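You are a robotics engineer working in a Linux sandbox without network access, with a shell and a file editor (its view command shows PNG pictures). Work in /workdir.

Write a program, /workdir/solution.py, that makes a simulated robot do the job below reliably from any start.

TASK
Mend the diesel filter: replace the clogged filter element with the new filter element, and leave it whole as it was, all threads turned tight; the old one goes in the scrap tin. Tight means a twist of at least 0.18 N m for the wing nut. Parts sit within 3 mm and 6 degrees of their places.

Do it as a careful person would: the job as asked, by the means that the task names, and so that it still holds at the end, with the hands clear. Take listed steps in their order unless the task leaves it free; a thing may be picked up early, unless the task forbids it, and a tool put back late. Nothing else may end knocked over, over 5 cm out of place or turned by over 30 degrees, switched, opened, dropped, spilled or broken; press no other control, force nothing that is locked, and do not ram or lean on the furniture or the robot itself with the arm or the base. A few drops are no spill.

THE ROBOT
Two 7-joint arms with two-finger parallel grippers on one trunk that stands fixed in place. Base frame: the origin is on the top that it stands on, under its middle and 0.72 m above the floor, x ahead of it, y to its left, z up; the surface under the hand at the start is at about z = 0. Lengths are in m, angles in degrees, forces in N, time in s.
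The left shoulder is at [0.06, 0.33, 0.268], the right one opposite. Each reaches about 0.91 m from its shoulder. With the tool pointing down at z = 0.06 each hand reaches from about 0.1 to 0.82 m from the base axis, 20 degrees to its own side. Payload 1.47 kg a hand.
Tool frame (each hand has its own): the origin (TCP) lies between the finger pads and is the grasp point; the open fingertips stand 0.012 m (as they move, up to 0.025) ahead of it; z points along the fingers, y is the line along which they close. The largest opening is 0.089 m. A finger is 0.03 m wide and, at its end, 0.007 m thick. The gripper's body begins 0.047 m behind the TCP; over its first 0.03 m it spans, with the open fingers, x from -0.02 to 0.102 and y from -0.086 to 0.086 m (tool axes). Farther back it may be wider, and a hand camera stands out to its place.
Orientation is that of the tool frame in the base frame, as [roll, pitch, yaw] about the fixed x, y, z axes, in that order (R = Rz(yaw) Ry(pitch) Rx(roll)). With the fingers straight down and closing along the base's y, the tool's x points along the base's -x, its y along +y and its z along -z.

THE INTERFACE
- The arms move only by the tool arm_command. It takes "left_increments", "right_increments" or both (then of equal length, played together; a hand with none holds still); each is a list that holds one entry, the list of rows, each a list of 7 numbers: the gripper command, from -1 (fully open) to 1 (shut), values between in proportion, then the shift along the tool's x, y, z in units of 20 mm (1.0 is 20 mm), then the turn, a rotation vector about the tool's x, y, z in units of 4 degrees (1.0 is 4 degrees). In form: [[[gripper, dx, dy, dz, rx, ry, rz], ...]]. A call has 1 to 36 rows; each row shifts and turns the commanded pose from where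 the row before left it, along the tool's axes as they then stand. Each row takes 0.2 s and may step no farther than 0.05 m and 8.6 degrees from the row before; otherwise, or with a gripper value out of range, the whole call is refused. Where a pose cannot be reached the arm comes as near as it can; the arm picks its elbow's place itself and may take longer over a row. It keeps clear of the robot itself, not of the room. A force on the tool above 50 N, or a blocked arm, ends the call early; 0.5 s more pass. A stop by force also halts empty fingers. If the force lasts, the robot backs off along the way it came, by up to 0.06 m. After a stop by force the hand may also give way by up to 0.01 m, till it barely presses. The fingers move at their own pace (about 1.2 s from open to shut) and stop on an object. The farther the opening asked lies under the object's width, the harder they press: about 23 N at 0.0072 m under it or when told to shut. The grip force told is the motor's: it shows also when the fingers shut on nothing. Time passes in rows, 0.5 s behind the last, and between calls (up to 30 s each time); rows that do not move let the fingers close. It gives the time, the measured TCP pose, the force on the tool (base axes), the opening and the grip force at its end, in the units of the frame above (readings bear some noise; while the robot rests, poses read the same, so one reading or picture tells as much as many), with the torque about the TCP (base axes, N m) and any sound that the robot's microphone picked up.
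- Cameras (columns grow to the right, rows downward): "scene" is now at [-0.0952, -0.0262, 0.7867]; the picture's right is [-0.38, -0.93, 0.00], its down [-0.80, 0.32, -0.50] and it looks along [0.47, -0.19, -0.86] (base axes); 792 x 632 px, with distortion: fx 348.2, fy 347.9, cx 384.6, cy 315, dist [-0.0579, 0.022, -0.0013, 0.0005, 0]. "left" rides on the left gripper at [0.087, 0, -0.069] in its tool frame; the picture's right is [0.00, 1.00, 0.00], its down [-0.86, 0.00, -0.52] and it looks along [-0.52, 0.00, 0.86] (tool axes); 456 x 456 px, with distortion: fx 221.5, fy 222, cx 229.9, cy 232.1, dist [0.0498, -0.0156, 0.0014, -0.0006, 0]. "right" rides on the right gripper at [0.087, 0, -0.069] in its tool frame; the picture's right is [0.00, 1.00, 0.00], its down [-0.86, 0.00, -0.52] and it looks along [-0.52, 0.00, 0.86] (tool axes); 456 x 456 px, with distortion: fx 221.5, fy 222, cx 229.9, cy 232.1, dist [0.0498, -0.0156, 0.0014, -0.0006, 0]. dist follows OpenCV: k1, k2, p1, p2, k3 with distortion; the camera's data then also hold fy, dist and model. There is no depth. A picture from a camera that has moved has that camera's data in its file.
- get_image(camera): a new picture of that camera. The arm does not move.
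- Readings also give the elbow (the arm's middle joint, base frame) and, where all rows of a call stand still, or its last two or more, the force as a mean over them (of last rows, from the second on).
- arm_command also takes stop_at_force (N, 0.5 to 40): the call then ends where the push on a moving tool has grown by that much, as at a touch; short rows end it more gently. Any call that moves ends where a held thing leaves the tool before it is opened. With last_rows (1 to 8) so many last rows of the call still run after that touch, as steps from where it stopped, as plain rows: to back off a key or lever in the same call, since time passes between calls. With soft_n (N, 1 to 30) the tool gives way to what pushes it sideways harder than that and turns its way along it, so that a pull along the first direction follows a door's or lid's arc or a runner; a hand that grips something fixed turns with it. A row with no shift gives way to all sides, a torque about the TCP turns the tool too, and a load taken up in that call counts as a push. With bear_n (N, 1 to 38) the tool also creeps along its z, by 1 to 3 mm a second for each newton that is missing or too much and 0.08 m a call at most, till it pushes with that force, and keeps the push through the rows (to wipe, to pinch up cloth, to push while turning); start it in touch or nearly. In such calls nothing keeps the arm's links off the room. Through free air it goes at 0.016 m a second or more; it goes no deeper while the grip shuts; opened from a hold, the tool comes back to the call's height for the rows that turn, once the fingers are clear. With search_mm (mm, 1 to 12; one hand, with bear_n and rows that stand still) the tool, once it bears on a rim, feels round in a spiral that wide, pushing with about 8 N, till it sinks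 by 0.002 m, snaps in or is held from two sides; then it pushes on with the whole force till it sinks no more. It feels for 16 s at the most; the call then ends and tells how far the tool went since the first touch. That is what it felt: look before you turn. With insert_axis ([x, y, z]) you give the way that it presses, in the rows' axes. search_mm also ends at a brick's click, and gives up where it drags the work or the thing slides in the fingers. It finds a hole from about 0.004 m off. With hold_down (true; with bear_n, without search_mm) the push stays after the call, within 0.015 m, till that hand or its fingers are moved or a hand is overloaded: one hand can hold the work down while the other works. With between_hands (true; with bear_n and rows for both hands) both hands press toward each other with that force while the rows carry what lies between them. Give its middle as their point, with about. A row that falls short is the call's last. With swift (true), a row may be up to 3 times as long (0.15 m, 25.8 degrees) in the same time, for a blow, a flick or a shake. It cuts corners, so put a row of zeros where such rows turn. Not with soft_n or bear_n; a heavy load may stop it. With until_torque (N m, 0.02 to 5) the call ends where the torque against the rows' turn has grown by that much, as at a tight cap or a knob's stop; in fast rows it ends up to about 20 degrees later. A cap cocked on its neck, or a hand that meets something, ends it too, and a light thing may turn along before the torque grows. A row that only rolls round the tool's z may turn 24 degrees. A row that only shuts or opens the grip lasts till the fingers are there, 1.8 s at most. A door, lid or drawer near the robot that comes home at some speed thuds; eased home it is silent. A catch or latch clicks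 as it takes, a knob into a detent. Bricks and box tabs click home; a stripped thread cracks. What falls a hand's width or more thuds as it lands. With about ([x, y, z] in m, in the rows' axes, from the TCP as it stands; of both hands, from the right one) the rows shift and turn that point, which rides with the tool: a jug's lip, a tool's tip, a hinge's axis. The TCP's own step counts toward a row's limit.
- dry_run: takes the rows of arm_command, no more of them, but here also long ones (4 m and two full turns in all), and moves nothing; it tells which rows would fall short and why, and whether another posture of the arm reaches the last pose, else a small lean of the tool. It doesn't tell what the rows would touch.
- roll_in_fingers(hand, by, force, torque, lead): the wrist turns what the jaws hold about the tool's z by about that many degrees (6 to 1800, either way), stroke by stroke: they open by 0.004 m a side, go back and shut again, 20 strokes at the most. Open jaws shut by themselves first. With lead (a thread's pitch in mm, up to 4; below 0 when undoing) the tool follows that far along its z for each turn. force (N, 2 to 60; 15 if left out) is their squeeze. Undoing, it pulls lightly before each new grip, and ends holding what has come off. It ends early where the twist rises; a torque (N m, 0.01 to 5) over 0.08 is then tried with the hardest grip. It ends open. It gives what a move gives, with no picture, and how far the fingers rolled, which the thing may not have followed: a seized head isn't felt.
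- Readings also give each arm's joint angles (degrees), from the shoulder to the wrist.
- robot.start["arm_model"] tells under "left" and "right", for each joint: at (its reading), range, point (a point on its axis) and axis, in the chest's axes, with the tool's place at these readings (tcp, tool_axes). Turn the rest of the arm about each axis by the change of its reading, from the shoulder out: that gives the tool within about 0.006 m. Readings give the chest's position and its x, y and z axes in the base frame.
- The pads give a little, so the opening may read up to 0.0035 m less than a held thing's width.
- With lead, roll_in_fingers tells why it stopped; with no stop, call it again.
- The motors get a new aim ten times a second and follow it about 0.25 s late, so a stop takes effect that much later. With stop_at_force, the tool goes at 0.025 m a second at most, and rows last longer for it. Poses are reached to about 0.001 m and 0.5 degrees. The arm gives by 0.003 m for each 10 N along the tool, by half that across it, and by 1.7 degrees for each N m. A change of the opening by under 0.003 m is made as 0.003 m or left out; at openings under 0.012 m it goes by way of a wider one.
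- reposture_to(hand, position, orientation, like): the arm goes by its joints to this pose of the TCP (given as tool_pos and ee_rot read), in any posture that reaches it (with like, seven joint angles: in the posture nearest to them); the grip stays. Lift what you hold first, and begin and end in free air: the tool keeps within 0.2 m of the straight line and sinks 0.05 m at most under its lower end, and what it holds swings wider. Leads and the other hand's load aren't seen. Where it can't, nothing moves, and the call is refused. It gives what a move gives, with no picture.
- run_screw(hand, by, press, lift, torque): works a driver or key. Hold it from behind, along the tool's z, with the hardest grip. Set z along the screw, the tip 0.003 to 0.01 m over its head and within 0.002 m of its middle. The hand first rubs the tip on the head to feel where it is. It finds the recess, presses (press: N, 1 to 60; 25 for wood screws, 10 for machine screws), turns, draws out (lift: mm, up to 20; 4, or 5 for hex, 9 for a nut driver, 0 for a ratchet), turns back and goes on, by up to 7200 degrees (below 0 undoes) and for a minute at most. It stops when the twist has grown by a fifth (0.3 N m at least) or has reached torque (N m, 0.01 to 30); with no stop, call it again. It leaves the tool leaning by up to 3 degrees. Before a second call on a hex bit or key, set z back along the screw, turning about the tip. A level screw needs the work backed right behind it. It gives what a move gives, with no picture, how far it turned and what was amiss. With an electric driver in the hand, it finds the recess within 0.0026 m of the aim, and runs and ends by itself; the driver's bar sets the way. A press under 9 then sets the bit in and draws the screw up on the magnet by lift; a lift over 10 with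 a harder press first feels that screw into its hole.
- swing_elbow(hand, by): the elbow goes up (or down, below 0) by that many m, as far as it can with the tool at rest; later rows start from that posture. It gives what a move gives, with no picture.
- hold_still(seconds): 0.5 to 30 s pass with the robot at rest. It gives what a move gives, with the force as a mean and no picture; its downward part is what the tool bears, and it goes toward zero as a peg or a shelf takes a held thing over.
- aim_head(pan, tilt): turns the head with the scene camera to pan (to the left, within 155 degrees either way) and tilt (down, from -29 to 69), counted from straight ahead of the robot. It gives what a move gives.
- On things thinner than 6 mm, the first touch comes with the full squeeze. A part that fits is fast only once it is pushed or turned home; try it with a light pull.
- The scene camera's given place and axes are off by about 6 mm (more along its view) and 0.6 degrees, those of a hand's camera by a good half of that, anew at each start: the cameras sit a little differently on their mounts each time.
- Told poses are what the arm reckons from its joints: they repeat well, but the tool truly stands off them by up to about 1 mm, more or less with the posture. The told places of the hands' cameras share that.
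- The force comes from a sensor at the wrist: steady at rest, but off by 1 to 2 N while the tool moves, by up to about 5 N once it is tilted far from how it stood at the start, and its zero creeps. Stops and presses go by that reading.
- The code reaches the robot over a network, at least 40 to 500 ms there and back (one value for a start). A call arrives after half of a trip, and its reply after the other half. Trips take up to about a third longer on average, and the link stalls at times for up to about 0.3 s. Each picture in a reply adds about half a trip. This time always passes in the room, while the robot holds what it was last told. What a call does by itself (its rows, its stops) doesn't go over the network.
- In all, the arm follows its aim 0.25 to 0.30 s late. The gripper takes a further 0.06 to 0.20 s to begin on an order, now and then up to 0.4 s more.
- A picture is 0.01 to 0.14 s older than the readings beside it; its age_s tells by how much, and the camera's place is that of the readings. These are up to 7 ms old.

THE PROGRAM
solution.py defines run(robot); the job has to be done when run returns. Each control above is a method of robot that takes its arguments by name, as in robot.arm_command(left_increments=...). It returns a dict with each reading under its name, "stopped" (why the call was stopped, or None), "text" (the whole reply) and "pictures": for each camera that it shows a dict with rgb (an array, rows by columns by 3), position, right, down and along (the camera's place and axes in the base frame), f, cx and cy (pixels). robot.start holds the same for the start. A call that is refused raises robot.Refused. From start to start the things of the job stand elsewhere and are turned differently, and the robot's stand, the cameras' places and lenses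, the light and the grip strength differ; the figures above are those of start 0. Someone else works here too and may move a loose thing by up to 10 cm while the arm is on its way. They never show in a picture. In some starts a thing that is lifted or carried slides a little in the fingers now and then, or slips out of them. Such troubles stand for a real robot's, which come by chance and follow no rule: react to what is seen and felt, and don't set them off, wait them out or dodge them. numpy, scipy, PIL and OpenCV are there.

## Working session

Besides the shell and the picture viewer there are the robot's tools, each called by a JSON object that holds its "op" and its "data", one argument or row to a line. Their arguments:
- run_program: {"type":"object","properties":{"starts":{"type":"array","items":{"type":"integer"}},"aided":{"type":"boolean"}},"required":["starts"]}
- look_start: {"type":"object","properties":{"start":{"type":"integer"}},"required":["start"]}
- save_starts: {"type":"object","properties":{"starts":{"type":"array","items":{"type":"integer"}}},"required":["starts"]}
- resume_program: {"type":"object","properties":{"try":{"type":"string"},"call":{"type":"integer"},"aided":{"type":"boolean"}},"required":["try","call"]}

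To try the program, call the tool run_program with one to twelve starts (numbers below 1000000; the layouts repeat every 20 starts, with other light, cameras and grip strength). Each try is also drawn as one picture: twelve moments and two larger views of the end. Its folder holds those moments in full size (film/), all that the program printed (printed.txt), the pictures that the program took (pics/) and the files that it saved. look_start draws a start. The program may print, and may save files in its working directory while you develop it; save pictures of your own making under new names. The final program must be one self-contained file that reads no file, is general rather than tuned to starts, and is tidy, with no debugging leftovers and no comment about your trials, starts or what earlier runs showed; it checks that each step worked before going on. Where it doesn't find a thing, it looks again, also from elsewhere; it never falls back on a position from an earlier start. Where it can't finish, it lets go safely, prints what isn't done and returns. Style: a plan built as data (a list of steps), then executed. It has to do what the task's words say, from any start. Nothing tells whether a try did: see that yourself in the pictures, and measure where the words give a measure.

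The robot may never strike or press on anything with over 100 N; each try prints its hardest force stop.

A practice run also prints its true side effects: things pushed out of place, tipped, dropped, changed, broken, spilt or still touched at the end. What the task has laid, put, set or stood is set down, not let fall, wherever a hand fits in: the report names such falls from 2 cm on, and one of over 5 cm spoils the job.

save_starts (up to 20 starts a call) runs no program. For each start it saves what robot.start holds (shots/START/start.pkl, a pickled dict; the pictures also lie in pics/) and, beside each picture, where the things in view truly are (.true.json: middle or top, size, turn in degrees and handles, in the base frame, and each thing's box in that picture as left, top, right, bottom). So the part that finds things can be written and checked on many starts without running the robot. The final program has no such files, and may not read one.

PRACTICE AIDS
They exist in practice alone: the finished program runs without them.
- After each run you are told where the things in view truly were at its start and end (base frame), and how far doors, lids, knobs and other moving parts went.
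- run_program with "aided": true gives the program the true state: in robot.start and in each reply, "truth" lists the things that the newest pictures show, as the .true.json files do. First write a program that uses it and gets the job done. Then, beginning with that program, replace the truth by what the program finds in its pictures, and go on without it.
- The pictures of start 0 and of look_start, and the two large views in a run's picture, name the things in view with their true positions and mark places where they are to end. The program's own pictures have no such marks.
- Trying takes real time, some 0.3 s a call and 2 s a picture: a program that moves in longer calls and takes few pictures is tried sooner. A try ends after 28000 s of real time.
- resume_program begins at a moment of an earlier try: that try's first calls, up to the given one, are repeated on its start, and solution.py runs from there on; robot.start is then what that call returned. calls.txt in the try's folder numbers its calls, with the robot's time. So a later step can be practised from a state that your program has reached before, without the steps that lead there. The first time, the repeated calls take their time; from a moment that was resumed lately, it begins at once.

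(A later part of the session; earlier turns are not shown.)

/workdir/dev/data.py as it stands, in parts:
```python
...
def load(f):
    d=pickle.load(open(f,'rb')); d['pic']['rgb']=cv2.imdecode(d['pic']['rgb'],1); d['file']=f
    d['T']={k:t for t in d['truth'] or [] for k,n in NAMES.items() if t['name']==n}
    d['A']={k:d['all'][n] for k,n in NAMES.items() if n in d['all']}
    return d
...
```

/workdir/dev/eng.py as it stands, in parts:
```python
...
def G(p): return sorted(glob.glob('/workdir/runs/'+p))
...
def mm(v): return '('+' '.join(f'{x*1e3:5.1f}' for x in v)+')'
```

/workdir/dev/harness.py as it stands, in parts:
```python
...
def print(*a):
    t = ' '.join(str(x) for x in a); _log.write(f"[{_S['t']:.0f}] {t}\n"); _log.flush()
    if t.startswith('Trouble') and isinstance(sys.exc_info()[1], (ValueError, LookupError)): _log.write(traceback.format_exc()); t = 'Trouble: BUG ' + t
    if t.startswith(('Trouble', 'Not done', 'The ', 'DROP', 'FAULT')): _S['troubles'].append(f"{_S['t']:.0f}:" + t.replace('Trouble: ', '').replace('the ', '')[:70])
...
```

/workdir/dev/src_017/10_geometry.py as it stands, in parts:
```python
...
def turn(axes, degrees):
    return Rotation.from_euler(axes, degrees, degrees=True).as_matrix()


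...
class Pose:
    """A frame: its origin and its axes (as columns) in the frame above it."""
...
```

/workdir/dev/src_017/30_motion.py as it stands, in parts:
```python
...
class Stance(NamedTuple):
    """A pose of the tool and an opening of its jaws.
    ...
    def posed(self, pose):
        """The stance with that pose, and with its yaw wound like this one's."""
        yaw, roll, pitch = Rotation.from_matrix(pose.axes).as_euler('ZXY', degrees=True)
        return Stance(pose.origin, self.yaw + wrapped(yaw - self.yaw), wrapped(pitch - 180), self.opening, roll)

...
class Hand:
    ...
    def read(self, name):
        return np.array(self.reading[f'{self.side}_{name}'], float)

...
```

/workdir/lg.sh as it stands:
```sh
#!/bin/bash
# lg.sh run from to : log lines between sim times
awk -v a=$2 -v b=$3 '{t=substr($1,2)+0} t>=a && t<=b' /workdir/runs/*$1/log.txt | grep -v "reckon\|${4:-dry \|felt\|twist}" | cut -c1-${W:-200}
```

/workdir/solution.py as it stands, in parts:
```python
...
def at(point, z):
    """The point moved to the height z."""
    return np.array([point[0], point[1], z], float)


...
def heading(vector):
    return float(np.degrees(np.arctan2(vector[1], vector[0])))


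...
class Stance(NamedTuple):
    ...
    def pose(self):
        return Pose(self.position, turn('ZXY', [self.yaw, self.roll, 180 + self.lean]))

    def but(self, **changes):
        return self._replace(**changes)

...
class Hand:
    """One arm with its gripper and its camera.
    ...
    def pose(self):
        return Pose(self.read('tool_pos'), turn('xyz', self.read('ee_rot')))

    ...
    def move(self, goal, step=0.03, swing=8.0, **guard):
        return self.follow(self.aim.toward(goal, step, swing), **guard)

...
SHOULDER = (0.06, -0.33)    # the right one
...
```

```bash
cd /workdir && cat src/20_vision.py
```

```text
# ---------------------------------------------------------------- vision

# Each material's colour (a, b of CIELAB) at these lightnesses.
LIGHTNESS = (5, 15, 30, 45, 60, 75, 88, 97)
MATERIALS = {
    'steel': [(0, 0), (1, 2), (2, 3), (2, 3), (1, 1), (1, 1), (1, 0), (0, 0)],
    'copper': [(15, 9), (21, 20), (27, 30), (31, 36), (28, 41), (17, 40), (5, 31), (-2, 13)],
    'brass': [(4, 6), (8, 19), (8, 31), (7, 38), (5, 44), (0, 47), (-3, 40), (-7, 24)],
    'paint': [(17, 7), (30, 20), (39, 28), (44, 28), (37, 22), (24, 14), (12, 8), (6, 5)],
    'paper': [(6, 7), (11, 20), (14, 34), (18, 44), (17, 53), (12, 58), (4, 55), (-4, 40)],
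    'soot': [(1, 2), (2, 7), (3, 9), (4, 11), (3, 10), (2, 9), (2, 7), (0, 4)],
    'wood': [(3, 6), (7, 14), (8, 18), (9, 22), (9, 25), (8, 25), (6, 20), (2, 10)],
    'stone': [(1, 2), (2, 5), (2, 6), (3, 7), (3, 8), (3, 8), (2, 5), (1, 2)],
}
WOOD_RGB = np.array([160, 127, 93])

# A finger's thickness (second column) by the distance behind its tip.
FINGER = np.array([(0, 7), (18, 7), (19, 13), (41, 13), (43, 18), (49, 20), (62, 32), (68, 48)]) * MM


def fingertip(opening):
    """How far the fingertips stand ahead of the grasp point."""
    return float(np.interp(opening, [0.03, 0.04, 0.05, 0.06, 0.075, 0.089], [0.025, 0.024, 0.0228, 0.021, 0.017, 0.012]))


@dataclass
class Thing:
    shape: Shape
    pose: Pose

    @property
    def middle(self):
        return self.pose.outward(self.shape.middle)

    @cached_property
    def points(self):
        return self.pose.outward(self.shape.hull)

    def distance(self, points):
        return self.shape.distance(self.pose.inward(points))

    def carried(self, motion):
        return Thing(self.shape, motion @ self.pose)

    def nudged(self, step):
        """Shifted by step[:3] and turned about its middle by step[3:]."""
        pivot = Pose(self.shape.middle)
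        return Thing(self.shape, (self.pose @ pivot).nudged(np.asarray(step, float)) @ pivot.inverse())


def centred(shape, middle, axes):
    return Thing(shape, Pose(middle - axes @ shape.middle, axes))


def upright(shape, spot, z, yaw=0.0):
    return Thing(shape, Pose(at(spot, z), turn('z', yaw)))


class Mount:
    """What is known of a hand's camera beyond what its pictures tell."""

    def __init__(self):
        self.offset = Pose()        # its true frame in its told frame
        self.bias = np.zeros(3)     # how far its told places stand off the told places of the tool
        self.seat = None            # its told frame in the tool's frame
        self.gain = np.ones(3)      # takes out its colour cast


class View:
    """A picture from a hand's camera, with the pose and the opening of that hand."""

    def __init__(self, picture, mount, tool, opening):
        left, _, right = np.linalg.svd(np.array([picture[k] for k in ('right', 'down', 'along')], float).T)
        self.told, self.told_tool = Pose(picture['position'], left @ right), tool
        self.mount, self.opening, self.rgb = mount, opening, np.asarray(picture['rgb'])
        self.lens = np.array([[picture['f'], 0, picture['cx']], [0, picture['fy'], picture['cy']], [0, 0, 1]], float)
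        self.distortion = np.array(picture['dist'], float)
        self.size = np.array(self.rgb.shape[1::-1])
        self.tints = {}

    def refresh(self):
        """Forgets what was worked out with an earlier state of the mount."""
        self.tints = {}
        for name in ('lab', 'hand', 'grain'):
            vars(self).pop(name, None)

    @property
    def camera(self):
        return Pose(-self.mount.bias) @ self.told @ self.mount.offset

    @property
    def tool(self):
        """The tool's pose; the camera's told place is steadier than the tool's own reading."""
        return Pose(-self.mount.bias) @ self.told @ self.mount.seat.inverse() if self.mount.seat else self.told_tool

    def project(self, points):
        local, (k1, k2, p1, p2, k3) = self.camera.inward(points), self.distortion
        flat = local[..., :2] / np.maximum(local[..., 2:], 1e-3)
        r2 = np.minimum(flat[..., :1] ** 2 + flat[..., 1:] ** 2, 2.5)
        swell = 1 + r2 * (k1 + r2 * (k2 + r2 * k3)) + 2 * (p2 * flat[..., :1] + p1 * flat[..., 1:])
        return (flat * swell + r2 * [p2, p1]) * self.lens.diagonal()[:2] + self.lens[:2, 2]

    def meet(self, pixel, z):
        """Where the ray through the pixel reaches the height z."""
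        x, y = cv2.undistortPoints(np.array([[pixel]], float), self.lens, self.distortion).ravel()
        ray = self.camera.axes @ [x, y, 1]
        return self.camera.origin + ray * (z - self.camera.origin[2]) / min(ray[2], -1e-3)

    @cached_property
    def lab(self):
        balanced = np.clip(self.rgb * self.mount.gain / 255, 0, 1).astype(np.float32)
        return cv2.cvtColor(cv2.GaussianBlur(balanced, (0, 0), 0.6), cv2.COLOR_RGB2Lab)

    @cached_property
    def hand(self):
        """1 where the picture shows a finger, 2 where it shows the gripper's body or is at its border."""
        mask, tip, gap = np.zeros(self.size[::-1], np.uint8), fingertip(self.opening), self.opening / 2
        for side in (1, -1):
            for pair in zip(FINGER, FINGER[1:]):
                corners = [(x, side * y, tip - back + 0.5 * MM) for back, thickness in pair
                           for x in (-0.015, 0.015) for y in (gap - 0.5 * MM, gap + thickness + MM)]
                outline = np.rint(self.project(self.tool.outward(np.array(corners)))).astype(np.int32)
                cv2.fillConvexPoly(mask, cv2.convexHull(outline), 1)
        mask[round(0.84 * self.size[1]):] = mask[:3] = mask[:, :3] = mask[:, -3:] = 2
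        return mask

    @cached_property
    def grain(self):
        """For each pixel, how plain an edge runs there (size) and across which direction (half the angle)."""
        dx, dy = (cv2.Scharr(self.lab, -1, *order) / 32 for order in ((1, 0), (0, 1)))
        tensor = np.dstack([np.sum(dx * dx - dy * dy, -1), np.sum(2 * dx * dy, -1)])
        size = length(tensor)
        around = cv2.GaussianBlur(np.sqrt(size), (0, 0), 2.5) ** 2
        tensor *= ((self.hand == 0) / (size + 0.7 * around + 3))[..., None]
        return cv2.GaussianBlur(tensor.astype(np.float32), (0, 0), 0.9).view(np.complex64)[..., 0]

    def likeness(self, material):
        light, colour = self.lab[..., 0], self.lab[..., 1:]
        usual = np.dstack([np.interp(light, LIGHTNESS, channel) for channel in np.transpose(MATERIALS[material])])
        return np.exp(-0.5 * (length(colour - usual) / (4 + 0.14 * length(usual))) ** 2)

    def tint(self, materials):
        """For each pixel, from -1 to 1, how much more it looks like one of the materials than like the bench."""
        if materials not in self.tints:
            own, bench = (np.max([self.likeness(m) for m in group], 0) for group in (materials, ('wood', 'stone')))
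            dark = np.clip((38 - self.lab[..., 0]) / 16, 0, 1) if 'soot' in materials else 0
            self.tints[materials] = ((own - bench * (1 - dark) - 0.3 * (1 - own)) * (self.hand == 0)).astype(np.float32)
        return self.tints[materials]

    def clear(self, things):
        """1 where the picture shows neither the hand nor one of the things."""
        mask = (self.hand == 0).astype(np.uint8)
        for thing in things:
            for piece in thing.shape.pieces:
                points = thing.points[np.abs(piece.distance(thing.shape.hull)) < MM]
                cv2.fillConvexPoly(mask, cv2.convexHull(np.rint(self.project(points)).astype(np.int32)), 0)
        return cv2.erode(mask, np.ones((5, 5), np.uint8))

    def sample(self, image, pixels):
        column, row = np.moveaxis(np.clip(np.rint(pixels).astype(int), 0, self.size - 1), -1, 0)
        return image[row, column]

    def shows(self, points, things=(), steps=24):
        """Whether each point is in the picture, and not behind the hand or one of the things."""
        cover = self.sample(self.hand, self.project(points))
        between = np.abs(self.tool.inward(points)[:, 1]) < self.opening / 2 - 1.5 * MM
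        seen, eye = (cover == 0) | (cover == 1) & between, self.camera.origin
        for thing in things:
            seen[seen] = ~thing.shape.hides(thing.pose.inward(points[seen]), thing.pose.inward(eye), steps)
        return seen

    def trace(self, thing, others=(), steps=48):
        """The thing's edges that should show: their middles and spans in its own frame."""
        middles, spans = thing.shape.edges(thing.pose.inward(self.camera.origin))
        seen = self.shows(thing.pose.outward(middles), (thing, *others), steps)
        return middles[seen], spans[seen]

    def draw(self, pose, middles, spans):
        """Strokes as the picture should show them: their pixels, unit normals and lengths."""
        first, last = self.project(pose.outward(np.array([middles - spans / 2, middles + spans / 2])))
        along = last - first
        return (first + last) / 2, unit(along)[:, ::-1] * [1, -1], np.minimum(length(along), 6)

    def probe(self, pixels, normals, spread):
        """Looks across each stroke for an edge: how far off it lies, and how plain it is (0 to 1)."""
        if not len(pixels):
            return np.zeros(0), np.zeros(0)
        across = np.arange(-np.ceil(2.5 * spread) - 1, np.ceil(2.5 * spread) + 1.25, 0.5)
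        line = pixels[:, None] + across[:, None] * normals[:, None]
        along = (normals[:, ::-1] * [1, -1])[:, None]
        left, middle, right = (cv2.remap(self.lab, (line + side * along).astype(np.float32), None, cv2.INTER_CUBIC)
                               for side in (-1, 0, 1))
        colours = (left + middle + right) / 3
        slope = length(colours[:, 2:] - colours[:, :-2])
        drift = length(right - left)[:, 2:-2] / 2
        before, peak, after = slope[:, :-2], slope[:, 1:-1], slope[:, 2:]
        plain = peak ** 2 / (peak ** 2 + 2.0 ** 2 + 3 * drift ** 2) * ((peak >= before) & (peak > after))
        offsets = across[2:-2] + 0.25 * (after - before) / np.maximum(2 * peak - before - after, 1e-6) * (plain > 0)
        best = np.argmax(plain * peak ** 0.3 * np.exp(-0.5 * (offsets / spread) ** 2), axis=1)[:, None]
        return np.take_along_axis(offsets, best, 1)[:, 0], np.take_along_axis(plain, best, 1)[:, 0]

    def pull(self, points, normals):
        """How many pixels each point moves along its normal for each metre that it moves in the base frame."""
        camera = self.camera
        local = camera.inward(points)
        inward = -np.sum(normals * local[:, :2], -1) / local[:, 2]
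        return (np.c_[normals, inward] * self.lens[0, 0] / local[:, 2:]) @ camera.axes.T

    def sweep(self, image, anchors, offsets, weights):
        """For each anchor pixel, the weighted sum of the image at the offsets from it."""
        anchors, offsets = (np.rint(p).astype(int) @ [1, self.size[0]] for p in (anchors, offsets))
        return (np.take(image, anchors[:, None] + offsets, mode='clip') @ weights.astype(image.dtype)).real

    def match(self, anchors, offsets, normals, lengths):
        """How well the picture's edges agree with strokes that are laid at the offsets from each anchor."""
        return self.sweep(self.grain, anchors, offsets, lengths * (normals[:, 0] - 1j * normals[:, 1]) ** 2)

    def slip(self, drawings, radius):
        """The shift of the drawn strokes, within the radius, that fits the picture best."""
        pixels, normals, lengths = (np.concatenate(column) for column in zip(*drawings))
        shifts = lattice(*[np.arange(-radius, radius + 1)] * 2)
        return shifts[np.argmax(self.match(shifts, pixels, normals, lengths) - 0.002 * lengths.sum() * length(shifts))]


def adjust(things, slacks, views, others=(), mount=None, spreads=(2.5, 2, 1.5, 1.2, 1, 0.8), slip=0):
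    """Moves the things onto the edges in the views, and with them the camera's mount, if it is given.

    A slack holds the doubt in a thing's pose: m along and radians about the base axes.
    With slip, the drawing may at first be off by that many pixels in each view.
    """
    things = list(things)
    firmness = 1 / np.square(np.concatenate([*slacks, [0.005] * 3 + [0.01] * 3]))
    total = np.zeros(len(firmness))
    for number, spread in enumerate(spreads):
        if number % 3 == 0:
            traces = [[view.trace(t, [o for o in (*things, *others) if o is not t]) for t in things] for view in views]
        normal, drive = np.diag(firmness), -firmness * total
        for view, strokes in zip(views, traces):
            camera = view.camera
            drawings = [view.draw(thing.pose, *own) for thing, own in zip(things, strokes)]
            shift = view.slip(drawings, slip) if slip and number < 2 else np.zeros(2)
            for index, (pixels, normals, lengths) in enumerate(drawings):
                offsets, plain = view.probe(pixels + shift, normals, spread)
                weights = lengths / 6 * plain / (spread ** 2 + 2 * offsets ** 2)
                points = things[index].pose.outward(strokes[index][0])
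                pulls, rows = view.pull(points, normals), np.zeros((len(points), len(total)))
                rows[:, 6 * index:6 * index + 6] = np.c_[pulls, np.cross(points - things[index].middle, pulls)]
                if mount:
                    rows[:, -6:] = -np.c_[pulls @ camera.axes, np.cross(points - camera.origin, pulls) @ camera.axes]
                normal += rows.T @ (rows * weights[:, None])
                drive += rows.T @ ((offsets + normals @ shift) * weights)
        step = np.linalg.solve(normal, drive)
        total += step
        things = [thing.nudged(own) for thing, own in zip(things, step.reshape(-1, 6))]
        if mount:
            mount.offset = mount.offset @ Pose().nudged(step[-6:])
    return things


@dataclass
class Sighting:
    """A thing as it was fitted to some views, and how well they bear it out."""
    thing: Thing
    edges: float     # the share of its edges that show where they should
    colour: float    # the mean tint of its faces
    extent: float    # the length of those edges, in pixels

    @property
    def trust(self):
        return self.edges + 0.1 * max(self.colour, 0)

    @property
    def score(self):
        return (self.edges + 0.25 * self.colour - 0.3) * np.sqrt(self.extent)


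def judge(thing, materials, views, others=()):
    found, extent, tints = 0.0, 1e-6, [0.0]
    skin, normals = thing.pose.outward(thing.shape.skin), thing.shape.normals @ thing.pose.axes.T
    for view in views:
        pixels, across, lengths = view.draw(thing.pose, *view.trace(thing, others))
        offsets, plain = view.probe(pixels, across, 1.0)
        found, extent = found + np.sum(lengths * plain * np.exp(-0.5 * (offsets / 0.9) ** 2)), extent + lengths.sum()
        facing = skin[np.sum(normals * unit(view.camera.origin - skin), -1) > 0.3]
        tints += list(view.sample(view.tint(materials), view.project(facing[view.shows(facing, (thing, *others))])))
    return Sighting(thing, found / extent, float(np.mean(tints)), extent)


def scan(shape, materials, views, spots, attitudes, floors, keep=6):
    """Tries the shape at all spots, in all attitudes, resting on each floor; gives the best few that differ."""
    feet = np.vstack([np.c_[spots, np.full(len(spots), z)] for z in floors])
    sides = np.array([0.27, 0.27, 0.14]) * (min(view.camera.origin[2] for view in views) - max(floors))
    span = np.ptp(feet, axis=0) + 1e-6
    tiles = np.floor((feet - feet.min(0)) * np.ceil(span / sides) / span) @ [1, 100, 10000]    # one drawing serves each
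    found = []
    for axes in attitudes:
        rest = -np.min((shape.hull - shape.middle) @ axes[2])
        for tile in np.unique(tiles):
            middles = feet[tiles == tile] + rest * UP
            thing = centred(shape, middles.mean(0), axes)
            skin, normals = thing.pose.outward(shape.skin), shape.normals @ axes.T
            total, extent = np.zeros(len(middles)), 1e-6
            for view in views:
                anchors, anchor = view.project(middles), view.project(thing.middle)
                if np.any(np.abs(anchor / view.size - [0.5, 0.4]) > 0.5):
                    continue
                eye = thing.pose.inward(view.camera.origin)
                strokes = np.array(shape.edges(eye))
                strokes = strokes[:, ::1 + strokes.shape[1] // 250]
                pixels, across, lengths = view.draw(thing.pose, *strokes[:, ~shape.hides(strokes[0], eye, 10)])
                facing = skin[np.sum(normals * unit(view.camera.origin - skin), -1) > 0.3]
                facing = view.project(facing[::1 + len(facing) // 30]) - anchor
                total += view.match(anchors, pixels - anchor, across, lengths)
                total += view.sweep(view.tint(materials), anchors, facing, np.full(len(facing), 0.25 * lengths.sum() / max(len(facing), 1)))
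                extent += lengths.sum()
            best = np.argmax(total)
            found.append((total[best] / np.sqrt(extent) - 0.1 * np.sqrt(extent), centred(shape, middles[best], axes)))
    chosen = []
    for _, thing in sorted(found, key=lambda entry: -entry[0]):
        if len(chosen) < keep and all(apart(thing, other) > 0.3 * shape.reach for other in chosen):
            chosen.append(thing)
    return chosen


def settle(starts, materials, views, others, slack=(0.01,) * 3 + (0.4,) * 3, rounds=2):
    """Fits each of the starting things to the views; then shakes the best fit, to get it out of a false rest."""
    def fit(thing):
        return judge(adjust([thing], [slack], views, others, spreads=(4, 3.5, 3, 2.5, 2, 1.5, 1.2, 1, 0.8))[0],
                     materials, views, others)

    best = max(map(fit, starts), key=lambda sighting: sighting.score)
    shakes = np.diag(np.minimum(slack, [0.004] * 3 + [0.2] * 3))
    for _ in range(rounds):
        tried = [fit(best.thing.nudged(step)) for step in (*shakes, *-shakes) if length(step * [1, 1, 1, .02, .02, .02]) > 2 * MM]
        before, best = best, max([best, *tried], key=lambda sighting: sighting.score)
        if best.score < before.score + 0.5:
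            break
    return best


def apart(thing, other):
    """How far the first thing's surface strays from that of the second."""
    return float(np.max(np.abs(other.distance(thing.points[::3]))))


def leads(shape, materials, views, known, around, earlier=None):
    """Places worth a closer look, best first: they show the materials and differ from the earlier views, if any.

    They lie level with the point `around`, and those near it count more. `known` are the things whose
    places are known; `earlier` holds views from the same poses and what was known then.
    """
    cell, height = 2 * MM, around[2]
    xs, ys = np.arange(0, 0.8, cell), np.arange(-0.55, 0.55, cell)
    points = np.c_[lattice(xs, ys), np.full(len(xs) * len(ys), height)].reshape(len(xs), len(ys), 3)
    total, count = np.zeros(points.shape[:2], np.float32), np.zeros(points.shape[:2], np.float32)
    for number, view in enumerate(views):
        pixels = view.project(points).astype(np.float32)
        clear = cv2.remap(view.clear(known), pixels, None, cv2.INTER_NEAREST)
        evidence = cv2.remap(view.tint(materials), pixels, None, cv2.INTER_LINEAR)
        if earlier:
            past, past_pixels = earlier[0][number], earlier[0][number].project(points).astype(np.float32)
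            both = clear * cv2.remap(past.clear(earlier[1]), past_pixels, None, cv2.INTER_NEAREST)
            now, then = cv2.remap(view.lab, pixels, None, cv2.INTER_LINEAR), cv2.remap(past.lab, past_pixels, None, cv2.INTER_LINEAR)
            change = now - then
            drift = cv2.medianBlur(np.clip(change * both[..., None] * 2 + 128, 0, 255).astype(np.uint8), 61) / 2 - 64
            changed = np.clip((length((change - drift) * [0.6, 1, 1]) - 4) / 7, 0, 1)
            evidence = np.where(both, changed * (0.6 + 0.5 * evidence), 0.3 * evidence)
        total += clear * np.maximum(evidence, 0)
        count += clear
    size = 0.4 * shape.reach / cell
    heat = cv2.GaussianBlur(total, (0, 0), size) / (cv2.GaussianBlur(count, (0, 0), size) + 0.5)
    heat = (heat / (1 + (length(points - around) / 0.4) ** 4)).astype(np.float32)
    peaks = (heat == cv2.dilate(heat, np.ones((25, 25), np.uint8))) & (heat > 0.04)
    return points[peaks][np.argsort(-heat[peaks])], np.sort(heat[peaks])[::-1]


def calibrate(mount, views, things, slacks):
    """Finds how the camera sits on its hand, from views of upright things all round; gives their poses too."""
    rows = np.vstack([np.c_[view.told_tool.axes, np.eye(3)[:, :2]] for view in views])
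    gaps = np.concatenate([view.told.origin - view.told_tool.origin for view in views])
    fitted = np.linalg.lstsq(rows, gaps, rcond=None)[0]
    turns = Rotation.from_matrix([view.told_tool.axes.T @ view.told.axes for view in views])
    mount.seat, mount.bias = Pose(fitted[:3], turns.mean().as_matrix()), at(fitted[3:], 0)
    things = adjust(things, slacks, views, mount=mount, spreads=(2.5, 2.5, 2), slip=14)
    return adjust(things, slacks, views, mount=mount, spreads=(2, 1.5, 1.2, 1, 0.8, 0.8))


def board_spots(board, margin, spacing):
    """A grid of points on top of the board that keeps the margin from its edges."""
    halves = BOARD.hull.max(0)[:2] - margin
    axes = [np.linspace(-half, half, round(2 * half / spacing) + 1) for half in halves]
    return board.pose.outward(lattice(*axes, [BOARD.height]))


def balance(mount, views, board, things):
    """Finds the camera's colour cast from the bare wood of the board."""
    points = board_spots(board, margin=0.015, spacing=0.02)
    colours = np.vstack([view.sample(view.rgb, view.project(points[view.shows(points, things)])) for view in views])
    gain = WOOD_RGB / np.median(colours, axis=0)
    mount.gain = gain / gain[1]
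```

```bash
cd /workdir && grep -h "grasp new\|set_down new" runs/01[5-7]_start*/log.txt | grep -v " l0 " | cut -c1-90; python3 - <<'E'
import pickle
s=pickle.load(open('/workdir/shots/0/start.pkl','rb')); print(s['arm_model']['right'])
E
cat dev/eng.py | head -30; cat dev/sub.py; ls runs | tail -15
```

```text
[97]  grasp new (532.7 -25.1 34.0) y-194 l50 w68
[124]  set_down new (372.4 9.6 83.7) y-180 l-40 w68
[82]  grasp new (529.6 30.5 30.5) y-187 l50 w68
[105]  set_down new (436.9 69.8 79.7) y-225 l-40 w68
[98]  grasp new (533.2 -79.9 29.8) y-174 l50 w68
[121]  set_down new (383.0 -39.4 80.2) y-180 l-40 w68
[84]  grasp new (481.8 -33.2 32.5) y-176 l50 w68
[109]  set_down new (385.8 5.5 83.9) y0 l-40 w68
[80]  grasp new (532.6 -25.9 33.4) y-194 l50 w68
[102]  set_down new (449.7 133.4 83.6) y-225 l-40 w68
[136]  grasp new (538.2 -21.7 33.2) y-190 l50 w68
[160]  set_down new (450.2 133.4 83.4) y-225 l-40 w68
[95]  grasp new (530.0 30.6 30.1) y-187 l50 w68
[122]  set_down new (446.5 100.6 80.1) y-225 l-40 w68
[174]  set_down new (444.7 103.4 60.0) y-225 l-5 w69
[91]  grasp new (528.2 -80.6 32.7) y-175 l50 w68
[115]  set_down new (450.5 83.9 82.1) y-225 l-45 w68
[95]  grasp new (521.0 -15.9 28.8) y-176 l50 w68
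[122]  set_down new (448.6 85.0 79.1) y-225 l-45 w68
[172]  grasp new (496.7 8.4 43.4) y-184 l30 w68
[198]  set_down new (448.1 88.8 57.3) y-225 l-40 w68
[84]  grasp new (471.9 -118.0 31.6) y-177 l40 w68
[110]  set_down new (398.1 84.3 78.6) y-225 l-50 w68
[88]  grasp new (515.9 -59.2 29.2) y-185 l50 w68
[114]  set_down new (449.0 138.1 78.7) y-225 l-45 w68
[161]  grasp new (495.2 -19.7 29.9) y-174 l50 w68
[186]  set_down new (449.1 138.6 78.4) y-225 l-45 w68
[90]  grasp new (530.7 30.4 29.8) y-186 l50 w68
[117]  set_down new (446.5 161.8 80.2) y-225 l-40 w68
[219]  grasp new (549.6 97.6 33.6) y-181 l50 w67
[245]  set_down new (452.4 103.5 60.2) y-225 l-45 w67
[90]  grasp new (521.1 -15.9 28.2) y-176 l50 w68
[116]  set_down new (448.7 85.4 78.9) y-225 l-45 w68
[86]  grasp new (515.2 -60.0 31.7) y-184 l40 w68
[111]  set_down new (448.7 137.9 78.2) y-225 l-50 w68
[82]  grasp new (529.3 -80.7 30.8) y-175 l50 w68
[108]  set_down new (451.3 85.0 82.2) y-225 l-45 w68
{'at': [63.79, -39.45, -24.45, 118.79, -15.36, 97.8, -137.64], 'range': [[-175.0, 175.0], [-116.0, 118.0], [-175.0, 175.0], [-3.0, 181.0], [-175.0, 175.0], [-95.0, 178.0], [-175.0, 175.0]], 'point': [[0.06, -0.33, 0.0], [0.06, -0.33, 0.0], [-0.0222, -0.497, 0.2263], [0.0136, -0.4735, 0.2566], [0.2709, -0.267, 0.3769], [0.2709, -0.267, 0.3769], [0.327, -0.2159, 0.2799]], 'axis': [[0.0, 0.0, 1.0], [-0.8972, 0.4416, 0.0], [-0.2806, -0.5701, 0.7722], [-0.6757, 0.6887, 0.263], [0.7326, 0.6671, 0.135], [-0.6734, 0.7393, 0.0005], [-0.0009, -0.0001, -1.0]], 'slides': [False, False, False, False, False, False, False], 'tcp': [0.3269, -0.2159, 0.1301], 'tool_axes': [[-1.0, 0.0005, 0.0009], [0.0005, 1.0, -0.0001], [-0.0009, -0.0001, -1.0]]}
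import os; os.environ['OMP_NUM_THREADS']=os.environ['OPENBLAS_NUM_THREADS']='1'
import sys,glob,pickle,os,time; sys.path.insert(0,'/workdir/dev')
from data import load,crop,label,sheet,tag
for _f in sorted(glob.glob('/workdir/src/[0-9]*.py')): exec(compile(open(_f).read(),_f,'exec'))
np.set_printoptions(legacy='1.25',suppress=True,linewidth=160)
BA=pickle.load(open('/workdir/dev/ba.pkl','rb'))
SH=dict(nut=NUT,washer=WASHER,cover=COVER,plate=PLATE,old=ELEMENT,new=ELEMENT,body=BODY,tin=TIN,board=BOARD)
def ba_mount(run):
    m=Mount(); x=BA[run]; m.offset=Pose(x[:3],Rotation.from_rotvec(x[3:]).as_matrix()); return m
def view_of(f,mount=None):
    d=load(f); r=d['rep']
    v=View(d['pic'],mount or ba_mount(f.split('/')[-2]),Pose(r['right_tool_pos'],Rotation.from_euler('xyz',r['right_ee_rot'],degrees=True).as_matrix()),float(r['right_width'])); v.d=d; v.tag=tag(f); return v
def true_thing(t,n):
    R=turn('z',t['yaw']); return Thing(SH[n],Pose(np.array(t['centre'])-R@(SH[n].height/2*UP),R))
def overlay(v,things,c=None,half=None,size=450,others=(),text=''):
    c=things[0].middle if c is None else c; half=half or things[0].shape.reach*1.25
    uv=v.project(c); s=v.lens[0,0]*half/v.camera.inward(c)[2]; k=size/2/s; M=np.array([[k,0,size/2-k*uv[0]],[0,k,size/2-k*uv[1]]])
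    im=cv2.warpAffine(v.rgb,M,(size,size),flags=cv2.INTER_CUBIC)[:,:,::-1].copy()
    for t in things:
        st=v.trace(t,[o for o in [*things,*others] if o is not t]); px,n,l=v.draw(t.pose,*st)
        for p in px@M[:,:2].T+M[:,2]: cv2.circle(im,(int(p[0]*8),int(p[1]*8)),8,(0,255,0),-1,cv2.LINE_AA,3)
    return label(label(im,getattr(v,'tag','')),text,26)
def G(p): return sorted(glob.glob('/workdir/runs/'+p))
def cal_mount(run):
    a=pickle.load(open('/workdir/dev/mounts.pkl','rb'))[run]; m=Mount(); m.offset=Pose(a[0],a[1]); m.bias=a[2]; m.seat=Pose(a[3],a[4]); m.gain=a[5] if len(a)>5 else np.ones(3); return m
MAT=dict(nut=('steel',),washer=('copper',),cover=('paint',),plate=('brass',),old=('soot',),new=('paper','steel'),tin=('steel',),body=('steel',))
cv2.setNumThreads(1)
NM=dict(nut='wing nut',washer='copper washer',cover='filter cover',plate='pressure plate',old='clogged filter element',new='new filter element',tin='scrap tin',body='filter body')
def pk(f):
    d=pickle.load(open(f,'rb')); p=dict(d['pic']); p['rgb']=cv2.imdecode(p['rgb'],1); m=Mount(); a=d['mount']
def sub(path, old, new):
    s=open(path).read(); assert s.count(old)==1, (path, s.count(old), old); open(path,'w').write(s.replace(old,new))
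G,V,M,B,J,H=['/workdir/'+p for p in ('src/10_geometry.py','src/20_vision.py','src/30_motion.py','src/40_bench.py','src/50_job.py','dev/harness.py')]
016_start136
016_start137
016_start139
017_start120
017_start122
017_start124
017_start134
017_start137
017_start145
017_start146
017_start148
017_start149
017_start150
017_start152
017_start158
```

```bash
cd /workdir && cat > /tmp/q.py <<'E'
exec(open('/workdir/dev/eng.py').read())
for d in ['017_start134','017_start146']:
    for f in G(d+'/0[0-3]*.pk'):
        r=pickle.load(open(f,'rb'))['rep']
        st=Stance(np.zeros(3),-100).posed(Pose(r['right_tool_pos'],turn('xyz',r['right_ee_rot'])))
        print(f.split('/')[-1][:18].ljust(18),mm(st.position),'y%.0f l%.0f'%(st.yaw,st.lean),np.array(r['right_joint angles']).astype(int),r['right_elbow'])
E
python3 /tmp/q.py | head -75
```

```text
000_find_filter.pk (379.6  50.5 379.9) y0 l0 [  40    5   10   86    0   89 -129] [0.1132, -0.2729, 0.555]
001_measure.pk     (549.8  18.8 379.9) y0 l-0 [  29   32   11   46   -6  100 -142] [0.2309, -0.2218, 0.4871]
002_measure.pk     (368.8  17.7 378.7) y0 l-0 [  30   -2   17   94    0   87 -132] [0.0858, -0.2969, 0.5631]
003_measure.pk     (349.5 -106.6 379.9) y-90 l-0 [ 22 -21  11 112   4  88 -56] [0.0022, -0.3428, 0.56]
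004_measure.pk     (289.9  18.9 380.4) y-180 l-0 [ 14 -13  36 103   8  88  49] [0.0251, -0.3069, 0.5631]
005_measure.pk     (349.4  91.7 300.6) y-180 l-0 [17  8 41 97 -5 76 59] [0.1271, -0.2729, 0.5521]
006_measure.pk     (350.1  91.1 200.0) y-180 l-0 [ 18  12  40 110  -8  60  61] [0.145, -0.267, 0.5462]
007_measure.pk     (350.2  91.2 199.7) y-90 l0 [  7  14  51 110 -12  61 -25] [0.158, -0.275, 0.5439]
008_measure.pk     (349.6  90.6 300.4) y-0 l0 [  -4   13   67   97  -13   77 -114] [0.1528, -0.289, 0.5481]
009_measure.pk     (380.0  91.4 214.7) y-0 l-25 [  0   8  61 118 -39  51 -95] [0.129, -0.283, 0.5542]
010_measure.pk     (349.4  91.0 199.7) y0 l-0 [  -2   18   64  110  -19   62 -110] [0.1789, -0.2881, 0.5381]
011_locate_tin.pk  (269.7 -18.6 211.0) y0 l0 [  -4  -30   53  135   26   65 -146] [-0.056, -0.2791, 0.5371]
012_locate_tin.pk  (359.9 -88.2 210.6) y0 l0 [ -12  -22   47  134   18   62 -156] [-0.0101, -0.2739, 0.5519]
013_locate_tin.pk  (269.8 -158.0 211.0) y0 l0 [   2  -47   31  153   23   71 -163] [-0.1259, -0.31, 0.499]
014_clear_new.pk   (524.3 -83.1 210.5) y-225 l-0 [-86 -52  89 101  52  83  38] [0.0992, -0.0968, 0.4489]
015_clear_new.pk   (509.6  30.9 211.4) y-225 l-0 [-87 -55  95  87  54  87  52] [0.1013, -0.0848, 0.4321]
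016_clear_new.pk   (622.4  16.0 211.1) y-225 l0 [-116  -61  105   57   57   93   54] [0.223, -0.117, 0.3959]
017_clear_new.pk   (522.3 -16.2  86.9) y-176 l50 [-68 -61 116 122 112   4 -38] [0.0046, -0.0631, 0.387]
018_clear_new.pk   (520.2 -16.6  27.6) y-175 l50 [-74 -66 122 115 137   3 -60] [0.0249, -0.048, 0.3582]
000_find_filter.pk (379.7  50.7 380.0) y0 l0 [  52    5   -2   85    0   89 -130] [0.1101, -0.2701, 0.5552]
001_measure.pk     (551.3  14.3 379.8) y0 l0 [  37   32   -4   46    2  100 -146] [0.223, -0.2109, 0.4868]
002_measure.pk     (371.0  13.2 379.9) y0 l-0 [  45   -2    2   94    0   87 -132] [0.0879, -0.2989, 0.5631]
003_measure.pk     (350.8 -111.6 380.0) y-90 l0 [ 36 -21   0 113   0  88 -53] [0.014, -0.3629, 0.5602]
004_measure.pk     (292.0  13.5 379.7) y-180 l0 [ 28 -12  23 104   5  87  51] [0.034, -0.3201, 0.5641]
005_measure.pk     (349.3  90.7 300.1) y-180 l-0 [29  7 27 97 -3 76 58] [0.119, -0.2679, 0.5529]
006_measure.pk     (349.2  90.2 200.1) y-180 l0 [ 30  10  26 110  -5  60  59] [0.1331, -0.2601, 0.5478]
007_measure.pk     (349.9  89.9 200.0) y-90 l0 [ 23  10  33 110  -6  60 -29] [0.138, -0.2639, 0.5479]
008_measure.pk     (349.6  90.4 301.0) y0 l0 [  17    7   40   97   -4   76 -121] [0.1251, -0.274, 0.5529]
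009_measure.pk     (379.1  90.1 214.7) y0 l-25 [ 21   5  39 119 -33  48 -98] [0.1088, -0.2752, 0.556]
010_measure.pk     (349.9  91.1 199.7) y-0 l0 [  17   12   40  110   -8   60 -118] [0.1449, -0.267, 0.5461]
011_locate_tin.pk  (235.5 -19.6 211.1) y-0 l0 [  20  -26   36  140   17   62 -133] [-0.036, -0.333, 0.5499]
012_locate_tin.pk  (325.4 -89.6 210.5) y0 l0 [  15  -22   24  140   10   61 -146] [-0.0121, -0.3269, 0.5571]
013_locate_tin.pk  (235.0 -159.1 210.9) y0 l0 [  21  -50   19  157   15   71 -151] [-0.127, -0.3819, 0.4941]
014_clear_new.pk   (533.9 -144.6 210.6) y-225 l-0 [-35  16  62 109 -16  64  77] [0.1751, -0.3539, 0.542]
015_clear_new.pk   (519.8 -32.0 210.6) y-225 l0 [-15  26  58  99 -24  68  94] [0.2209, -0.329, 0.5189]
016_clear_new.pk   (632.8 -45.5 211.1) y-225 l0 [ -2  44  49  68 -32  80  87] [0.292, -0.3019, 0.4519]
017_clear_new.pk   (530.2 -81.1  89.1) y-175 l50 [ -22   23   55  135 -123   37  130] [0.2089, -0.346, 0.5251]
018_clear_new.pk   (529.9 -81.5  31.4) y-174 l50 [ -18   34   50  134 -133   45  134] [0.2569, -0.353, 0.4899]
019_clear_new.pk   (474.4  22.3 210.7) y-180 l-0 [ 42  15  -2 100   0  64  40] [0.155, -0.246, 0.5369]
020_clear_new.pk   (384.9  91.6 210.6) y-180 l0 [ 49  12   3 104   0  62  53] [0.1319, -0.2409, 0.5429]
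021_clear_new.pk   (474.3 161.5 210.7) y-180 l-0 [50 36 -1 68  0 75 49] [0.199, -0.1629, 0.4719]
022_clear_nut.pk   (350.6  90.5 205.7) y-90 l-0 [ 42   9  13 109  -2  61 -32] [0.1239, -0.255, 0.5489]
023_clear_nut.pk   (254.2 105.2  75.3) y-45 l0 [ 41  15  24 126 -10  39 -61] [0.1389, -0.2298, 0.5371]
024_clear_washer.p (350.1  91.3 188.3) y0 l0 [  32   11   24  111   -5   59 -120] [0.135, -0.2559, 0.5461]
025_clear_washer.p (226.5 109.8 211.0) y-0 l0 [  56    1   12  118    0   60 -110] [0.082, -0.276, 0.56]
026_clear_washer.p (316.6  39.9 211.1) y0 l-0 [  49   -2    5  122    0   59 -125] [0.0808, -0.297, 0.5631]
027_clear_washer.p (225.8 -30.0 211.1) y0 l-0 [  55  -23    4  142    2   60 -120] [0.0172, -0.3859, 0.557]
028_clear_cover.pk (350.5  91.0 189.1) y0 l0 [  52    9    3  111    0   58 -124] [0.1199, -0.247, 0.5479]
029_clear_cover.pk (418.2 -45.2 120.3) y0 l0 [  39    6   -1  128    0   45 -141] [0.126, -0.2768, 0.553]
030_clear_plate.pk (350.0  90.2 190.3) y-0 l-0 [  47    9    8  111   -1   58 -123] [0.123, -0.25, 0.5482]
031_clear_plate.pk (460.5 -123.9  65.9) y0 l-0 [  33   11   -6  132    2   35 -154] [0.1551, -0.2738, 0.5441]
032_scrap_old.pk   (235.3 -15.6 211.3) y0 l0 [  46  -20   13  139    5   60 -124] [0.0121, -0.3621, 0.56]
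033_scrap_old.pk   (326.2 -85.5 210.4) y0 l0 [  39  -19    2  139    1   60 -138] [0.0201, -0.3601, 0.562]
034_scrap_old.pk   (235.6 -156.2 211.6) y-0 l0 [  41  -46    3  157    2   69 -137] [-0.0741, -0.4439, 0.5081]
035_scrap_old.pk   (349.9  90.9 183.5) y0 l0 [  44   10   12  111   -2   58 -122] [0.127, -0.25, 0.547]
036_scrap_old.pk   (265.8 -85.7 173.5) y-17 l-0 [  42  -26    7  151    3   54 -116] [-0.006, -0.3811, 0.5539]
037_scrap_old.pk   (550.1  15.1 380.4) y-0 l-0 [  34   31    0   47    0  100 -144] [0.224, -0.216, 0.4887]
038_scrap_old.pk   (370.1  14.9 379.7) y0 l0 [  40   -2    7   94    0   87 -132] [0.087, -0.2981, 0.5632]
039_scrap_old.pk   (349.7 -109.9 380.0) y-90 l0 [ 31 -21   4 113   1  88 -54] [0.0082, -0.3569, 0.5599]
```

```bash
cd /workdir && W=220 ./lg.sh 017_start134 60 200 "felt\|twist" | head -40; grep -n "reposture" runs/017_start134/calls.txt | head; sed -n 60,85p runs/017_start134/calls.txt | cut -c1-150
```

```text
[69]   inspect p13 True (299.7 -88.5 32.5) tin e=0.76 c=0.16 x=3043 at (297.9 -91.8 32.6) tilt 0 | true d=(-0.1 0.2 -0.4) tilt 0
[69] STEP clear_new call 48 cpu 20
[69]   places new ['(552.0 -12.0)'] [0.549, -0.015, 0.025]
[90]   inspect p16 True (552.0 -12.0 39.5) new e=0.60 c=0.57 x=1217 at (549.9 -13.9 23.9) tilt 86 | true d=(0.9 1.1 -1.1) tilt 90
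[90]   dry right hand would fall short: row 9, 10 (row 9: the arm is stretched; short by 0.021 m and 19.0 degrees; no clear posture reaches the last po
[90]  grasp new (521.1 -15.9 28.2) y-176 l50 w68
[106]   sighted p17 True new e=0.56 c=0.73 x=466 at (549.6 -14.7 23.9) tilt 86 | true d=(0.6 0.3 -1.1) tilt 90
[111]   sighted p18 True new e=0.47 c=0.57 x=578 at (548.2 -14.9 23.9) tilt 86 | true d=(-0.8 0.1 -1.1) tilt 90
[114]   grasped new (520.8 -17.2 28.2) y-175 l50 w0 w 0.0505
[116]  set_down new (448.7 85.4 78.9) y-225 l-45 w68
[120]   #75 right hand out of reach, approached as far as the arm can: row 6 (row 6: joint 3, 5 at its end (1 is at the shoulder); short by 0.004 m and 3.0 degrees) [0.492, 0.023, 0.2531] [0.0, 0.2, -0.8] w 0.0505
[120] Trouble: the right arm did not get there: out of reach
[124]   #77 right hand out of reach, approached as far as the arm can: row 1 (row 1: joint 3, 5, 6 at its end (1 is at the shoulder); short by 0.022 m and 0.0 degrees) [0.4909, 0.0223, 0.2564] [-0.2, 0.1, -0.7] w 0.0505
[124]   dry right hand would fall short: row 1, 2, 3 (row 1: joint 3, 5 at its end (1 is at the shoulder); short by 0.016 m and 12.0 degrees; another po
[124]   REPOSTURE [-135.5  -60.9  173.7   18.1  175.3  -94.2 -123.9]
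[124] Trouble: it found no way there; nothing moved
[128]   #81 right hand out of reach, approached as far as the arm can: row 1 (row 1: joint 3, 5 at its end (1 is at the shoulder); short by 0.021 m and 0.0 degrees) [0.4908, 0.0223, 0.2589] [-0.1, 0.3, -0.6] w 0.0505
[128]   dry right hand would fall short: row 1, 2, 3 (row 1: joint 3, 5 at its end (1 is at the shoulder); short by 0.016 m and 12.0 degrees; another po
[128]   REPOSTURE [-135.   -57.4  173.2   24.2  175.6  -91.6 -123.7]
[128] Trouble: it found no way there; nothing moved
[131]   #85 right hand out of reach, approached as far as the arm can: row 1 (row 1: joint 3, 5 at its end (1 is at the shoulder); short by 0.02 m and 0.0 degrees) [0.4898, 0.0216, 0.2619] [-0.1, 0.3, -0.4] w 0.0505
[131]   dry right hand would fall short: row 1, 2, 3 (row 1: joint 3, 5 at its end (1 is at the shoulder); short by 0.015 m and 12.0 degrees; another po
[131]   REPOSTURE [-134.9  -56.9  173.1   24.6  175.6  -91.8 -123.8]
[131] Trouble: it found no way there; nothing moved
[135]   #89 right hand out of reach, approached as far as the arm can: row 1 (row 1: joint 3, 5 at its end (1 is at the shoulder); short by 0.026 m and 0.0 degrees) [0.4887, 0.0205, 0.2649] [-0.4, 0.2, -0.7] w 0.0505
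[135]   dry right hand would fall short: row 1, 2, 3 (row 1: joint 3, 5 at its end (1 is at the shoulder); short by 0.015 m and 12.0 degrees; another po
[135]   REPOSTURE [-134.9  -56.6  173.1   24.5  175.6  -92.1 -123.8]
[135] Trouble: it found no way there; nothing moved
[139]   #93 right hand out of reach, approached as far as the arm can: row 1 (row 1: joint 3, 5 at its end (1 is at the shoulder); short by 0.025 m and 0.0 degrees) [0.4884, 0.0203, 0.2682] [-0.2, 0.3, -0.7] w 0.0505
[139]   dry right hand would fall short: row 1, 2, 3 (row 1: joint 3, 5 at its end (1 is at the shoulder); short by 0.015 m and 12.0 degrees; another po
[139]   REPOSTURE [-135.   -56.7  173.2   23.8  175.5  -92.6 -123.9]
[139] Trouble: it found no way there; nothing moved
[143]   #97 right hand out of reach, approached as far as the arm can: row 1 (row 1: joint 3, 5 at its end (1 is at the shoulder); short by 0.025 m and 0.0 degrees) [0.4872, 0.0195, 0.27] [-0.1, 0.3, -0.7] w 0.0505
[143]   dry right hand would fall short: row 1, 2, 3 (row 1: joint 3, 5 at its end (1 is at the shoulder); short by 0.015 m and 12.0 degrees; another po
[143]   REPOSTURE [-134.9  -55.7  173.1   25.3  175.5  -92.2 -123.9]
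[143] Trouble: it found no way there; nothing moved
[147]   #101 right hand out of reach, approached as far as the arm can: row 1 (row 1: joint 3, 5 at its end (1 is at the shoulder); short by 0.025 m and 0.0 degrees) [0.4874, 0.0188, 0.2713] [0.0, 0.3, -0.8] w 0.0505
[147]   dry right hand would fall short: row 1, 2, 3 (row 1: joint 3, 5 at its end (1 is at the shoulder); short by 0.015 m and 12.0 degrees; another po
[147]   REPOSTURE [-135.   -56.2  173.2   24.3  175.5  -92.7 -124. ]
[147] Trouble: it found no way there; nothing moved
60 90.5 s arm_command
61 90.8 s get_image
62 99.4 s dry_run
63 99.9 s dry_run
64 100.3 s dry_run
65 101.4 s arm_command
66 103.9 s arm_command
67 105.5 s arm_command
68 105.8 s get_image
69 107.5 s arm_command
70 111.3 s arm_command
71 111.5 s get_image
72 114.4 s arm_command
73 115.8 s arm_command
74 118.4 s arm_command
75 120.3 s arm_command
76 122.6 s hold_still
77 123.7 s arm_command
78 124.0 s dry_run
79 126.5 s hold_still
80 127.5 s arm_command
81 127.7 s dry_run
82 130.3 s hold_still
83 131.3 s arm_command
84 131.5 s dry_run
85 134.0 s hold_still
```

```bash
cd /workdir && cp solution.py dev/solution_017.py && cat src/[0-9]*.py > solution.py && cat >> solution.py <<'E'

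def like(st):
    a = heading((st.position - 0.15 * st.pose.axes[:, 2])[:2] - SHOULDER)
    return [a - 15, 20, 15, 100, 0, 70, float(np.clip(a - 180 - st.yaw, -165, 165))]
def run(robot):
    h = Hand(robot, 'right'); h.aim = h.aim.but(yaw=h.aim.yaw - 360 * (h.aim.yaw > 40), opening=0)
    print(h.aim, h.read('joint angles'))
    def tr(st, lk):
        o = Rotation.from_matrix(st.pose.axes).as_euler('xyz', degrees=True).tolist()
        try:
            r = robot.reposture_to(hand='right', position=st.position.tolist(), orientation=o, **({'like': lk} if lk else {}))
            print('OK', st, lk, r['right_joint angles'], r['time_s'], r['right_width'], r['stopped']); return True
        except robot.Refused as e: print('no', st.position, st.yaw, bool(lk), e); return False
    p = h.aim.position
    for pos in (at(p, 0.35), at(p, 0.45), np.array([0.35, 0, 0.35]), np.array([0.45, -0.2, 0.45])):
        for yaw in (-180, -90, 0):
            st = Stance(pos, yaw)
            if tr(st, like(st)): return
    for yaw in (-180, -90, 0):
        if tr(Stance(at(p, 0.35), yaw), None): break
    st = Stance(np.array([0.35, 0, 0.35]), -90); tr(st, like(st))
E
```

```text
(no output)
```

{"op": "resume_program", "data": {
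  "try": "017_start134",
  "call": 76
}}

```text
start 134: the program ran to its end; ended at 127 s after 16 calls; force stops 0; side effects: df element is still touched; picture: runs/018_start134/film.png
truly, at the start (base frame, m): new filter element middle [0.549, -0.015, 0.025], turned 95.0 degrees; filter cover middle [0.35, 0.091, 0.106], turned -90.0 degrees; copper washer middle [0.35, 0.091, 0.143], turned -90.0 degrees; wing nut middle [0.35, 0.091, 0.157], turned -90.0 degrees; scrap tin middle [0.298, -0.092, 0.033], turned -79.0 degrees; filter board middle [0.35, 0.016, 0.008], turned -90.0 degrees; rubber seal middle [0.371, -0.209, 0.033], turned -90.0 degrees; rubber seal middle [0.429, -0.209, 0.033], turned -90.0 degrees; filter body middle [0.35, 0.091, 0.084], turned -90.0 degrees; rubber seal middle [0.313, -0.209, 0.033], turned -90.0 degrees; rubber seal middle [0.255, -0.209, 0.033], turned -90.0 degrees; dust ring middle [0.371, -0.289, 0.033], turned -90.0 degrees; dust ring middle [0.429, -0.289, 0.033], turned -90.0 degrees; dust ring middle [0.313, -0.289, 0.033], turned -90.0 degrees; dust ring middle [0.255, -0.289, 0.033], turned -90.0 degrees; thick short bolt middle [0.502, 0.319, 0.011], turned 67.0 degrees
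truly, at the end (base frame, m): new filter element middle [0.512, 0.017, 0.234], turned 44.0 degrees; filter cover middle [0.35, 0.091, 0.106], turned -90.0 degrees; copper washer middle [0.35, 0.091, 0.143], turned -90.0 degrees; wing nut middle [0.35, 0.091, 0.157], turned -90.0 degrees; scrap tin middle [0.298, -0.092, 0.033], turned -79.0 degrees; filter body middle [0.35, 0.091, 0.084], turned -90.0 degrees; filter board middle [0.35, 0.016, 0.008], turned -90.0 degrees; rubber seal middle [0.429, -0.209, 0.033], turned -90.0 degrees; rubber seal middle [0.371, -0.209, 0.033], turned -90.0 degrees; rubber seal middle [0.313, -0.209, 0.033], turned -90.0 degrees; pebble middle [0.654, -0.216, 0.004], turned -71.0 degrees; thick short bolt middle [0.502, 0.319, 0.011], turned 67.0 degrees; dust ring middle [0.429, -0.289, 0.033], turned -90.0 degrees; small nut middle [0.542, 0.326, 0.007], turned -50.0 degrees; rubber seal middle [0.255, -0.209, 0.033], turned -90.0 degrees; dust ring middle [0.371, -0.289, 0.033], turned -90.0 degrees
Stance(position=array([0.492 , 0.0231, 0.2538]), yaw=np.float64(-195.0), lean=np.float64(12.200000000000045), opening=0, roll=np.float64(0.0)) [-135.   -58.7  172.2   22.6  176.5  -92.  -124. ]
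no [0.492  0.0231 0.35  ] -180 True it found no way there; nothing moved
no [0.492  0.0231 0.35  ] -90 True it found no way there; nothing moved
no [0.492  0.0231 0.35  ] 0 True it found no way there; nothing moved
no [0.492  0.0231 0.45  ] -180 True it found no way there; nothing moved
no [0.492  0.0231 0.45  ] -90 True it found no way there; nothing moved
no [0.492  0.0231 0.45  ] 0 True it found no way there; nothing moved
no [0.35 0.   0.35] -180 True it found no way there; nothing moved
no [0.35 0.   0.35] -90 True it found no way there; nothing moved
no [0.35 0.   0.35] 0 True it found no way there; nothing moved
no [ 0.45 -0.2   0.45] -180 True it found no way there; nothing moved
no [ 0.45 -0.2   0.45] -90 True it found no way there; nothing moved
no [ 0.45 -0.2   0.45] 0 True it found no way there; nothing moved
no [0.492  0.0231 0.35  ] -180 False it found no way there; nothing moved
no [0.492  0.0231 0.35  ] -90 False it found no way there; nothing moved
no [0.492  0.0231 0.35  ] 0 False it found no way there; nothing moved
no [0.35 0.   0.35] -90 True it found no way there; nothing moved
```

```bash
cd /workdir && python3 - <<'E'
s=open('solution.py').read()
i=s.index("    p = h.aim.position\n    for pos in (at(p, 0.35)")
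s=s[:i]+'''    for k in range(6):
        st = Stance(at(h.aim.position, 0.35), h.aim.yaw)
        if tr(st, like(st)): return
        try: h.move(h.aim.but(yaw=h.aim.yaw + 6, lean=h.aim.lean + 6))
        except Trouble as e: print(e)
        print(h.read('joint angles'))
'''
open('solution.py','w').write(s)
E
```

```text
(no output)
```

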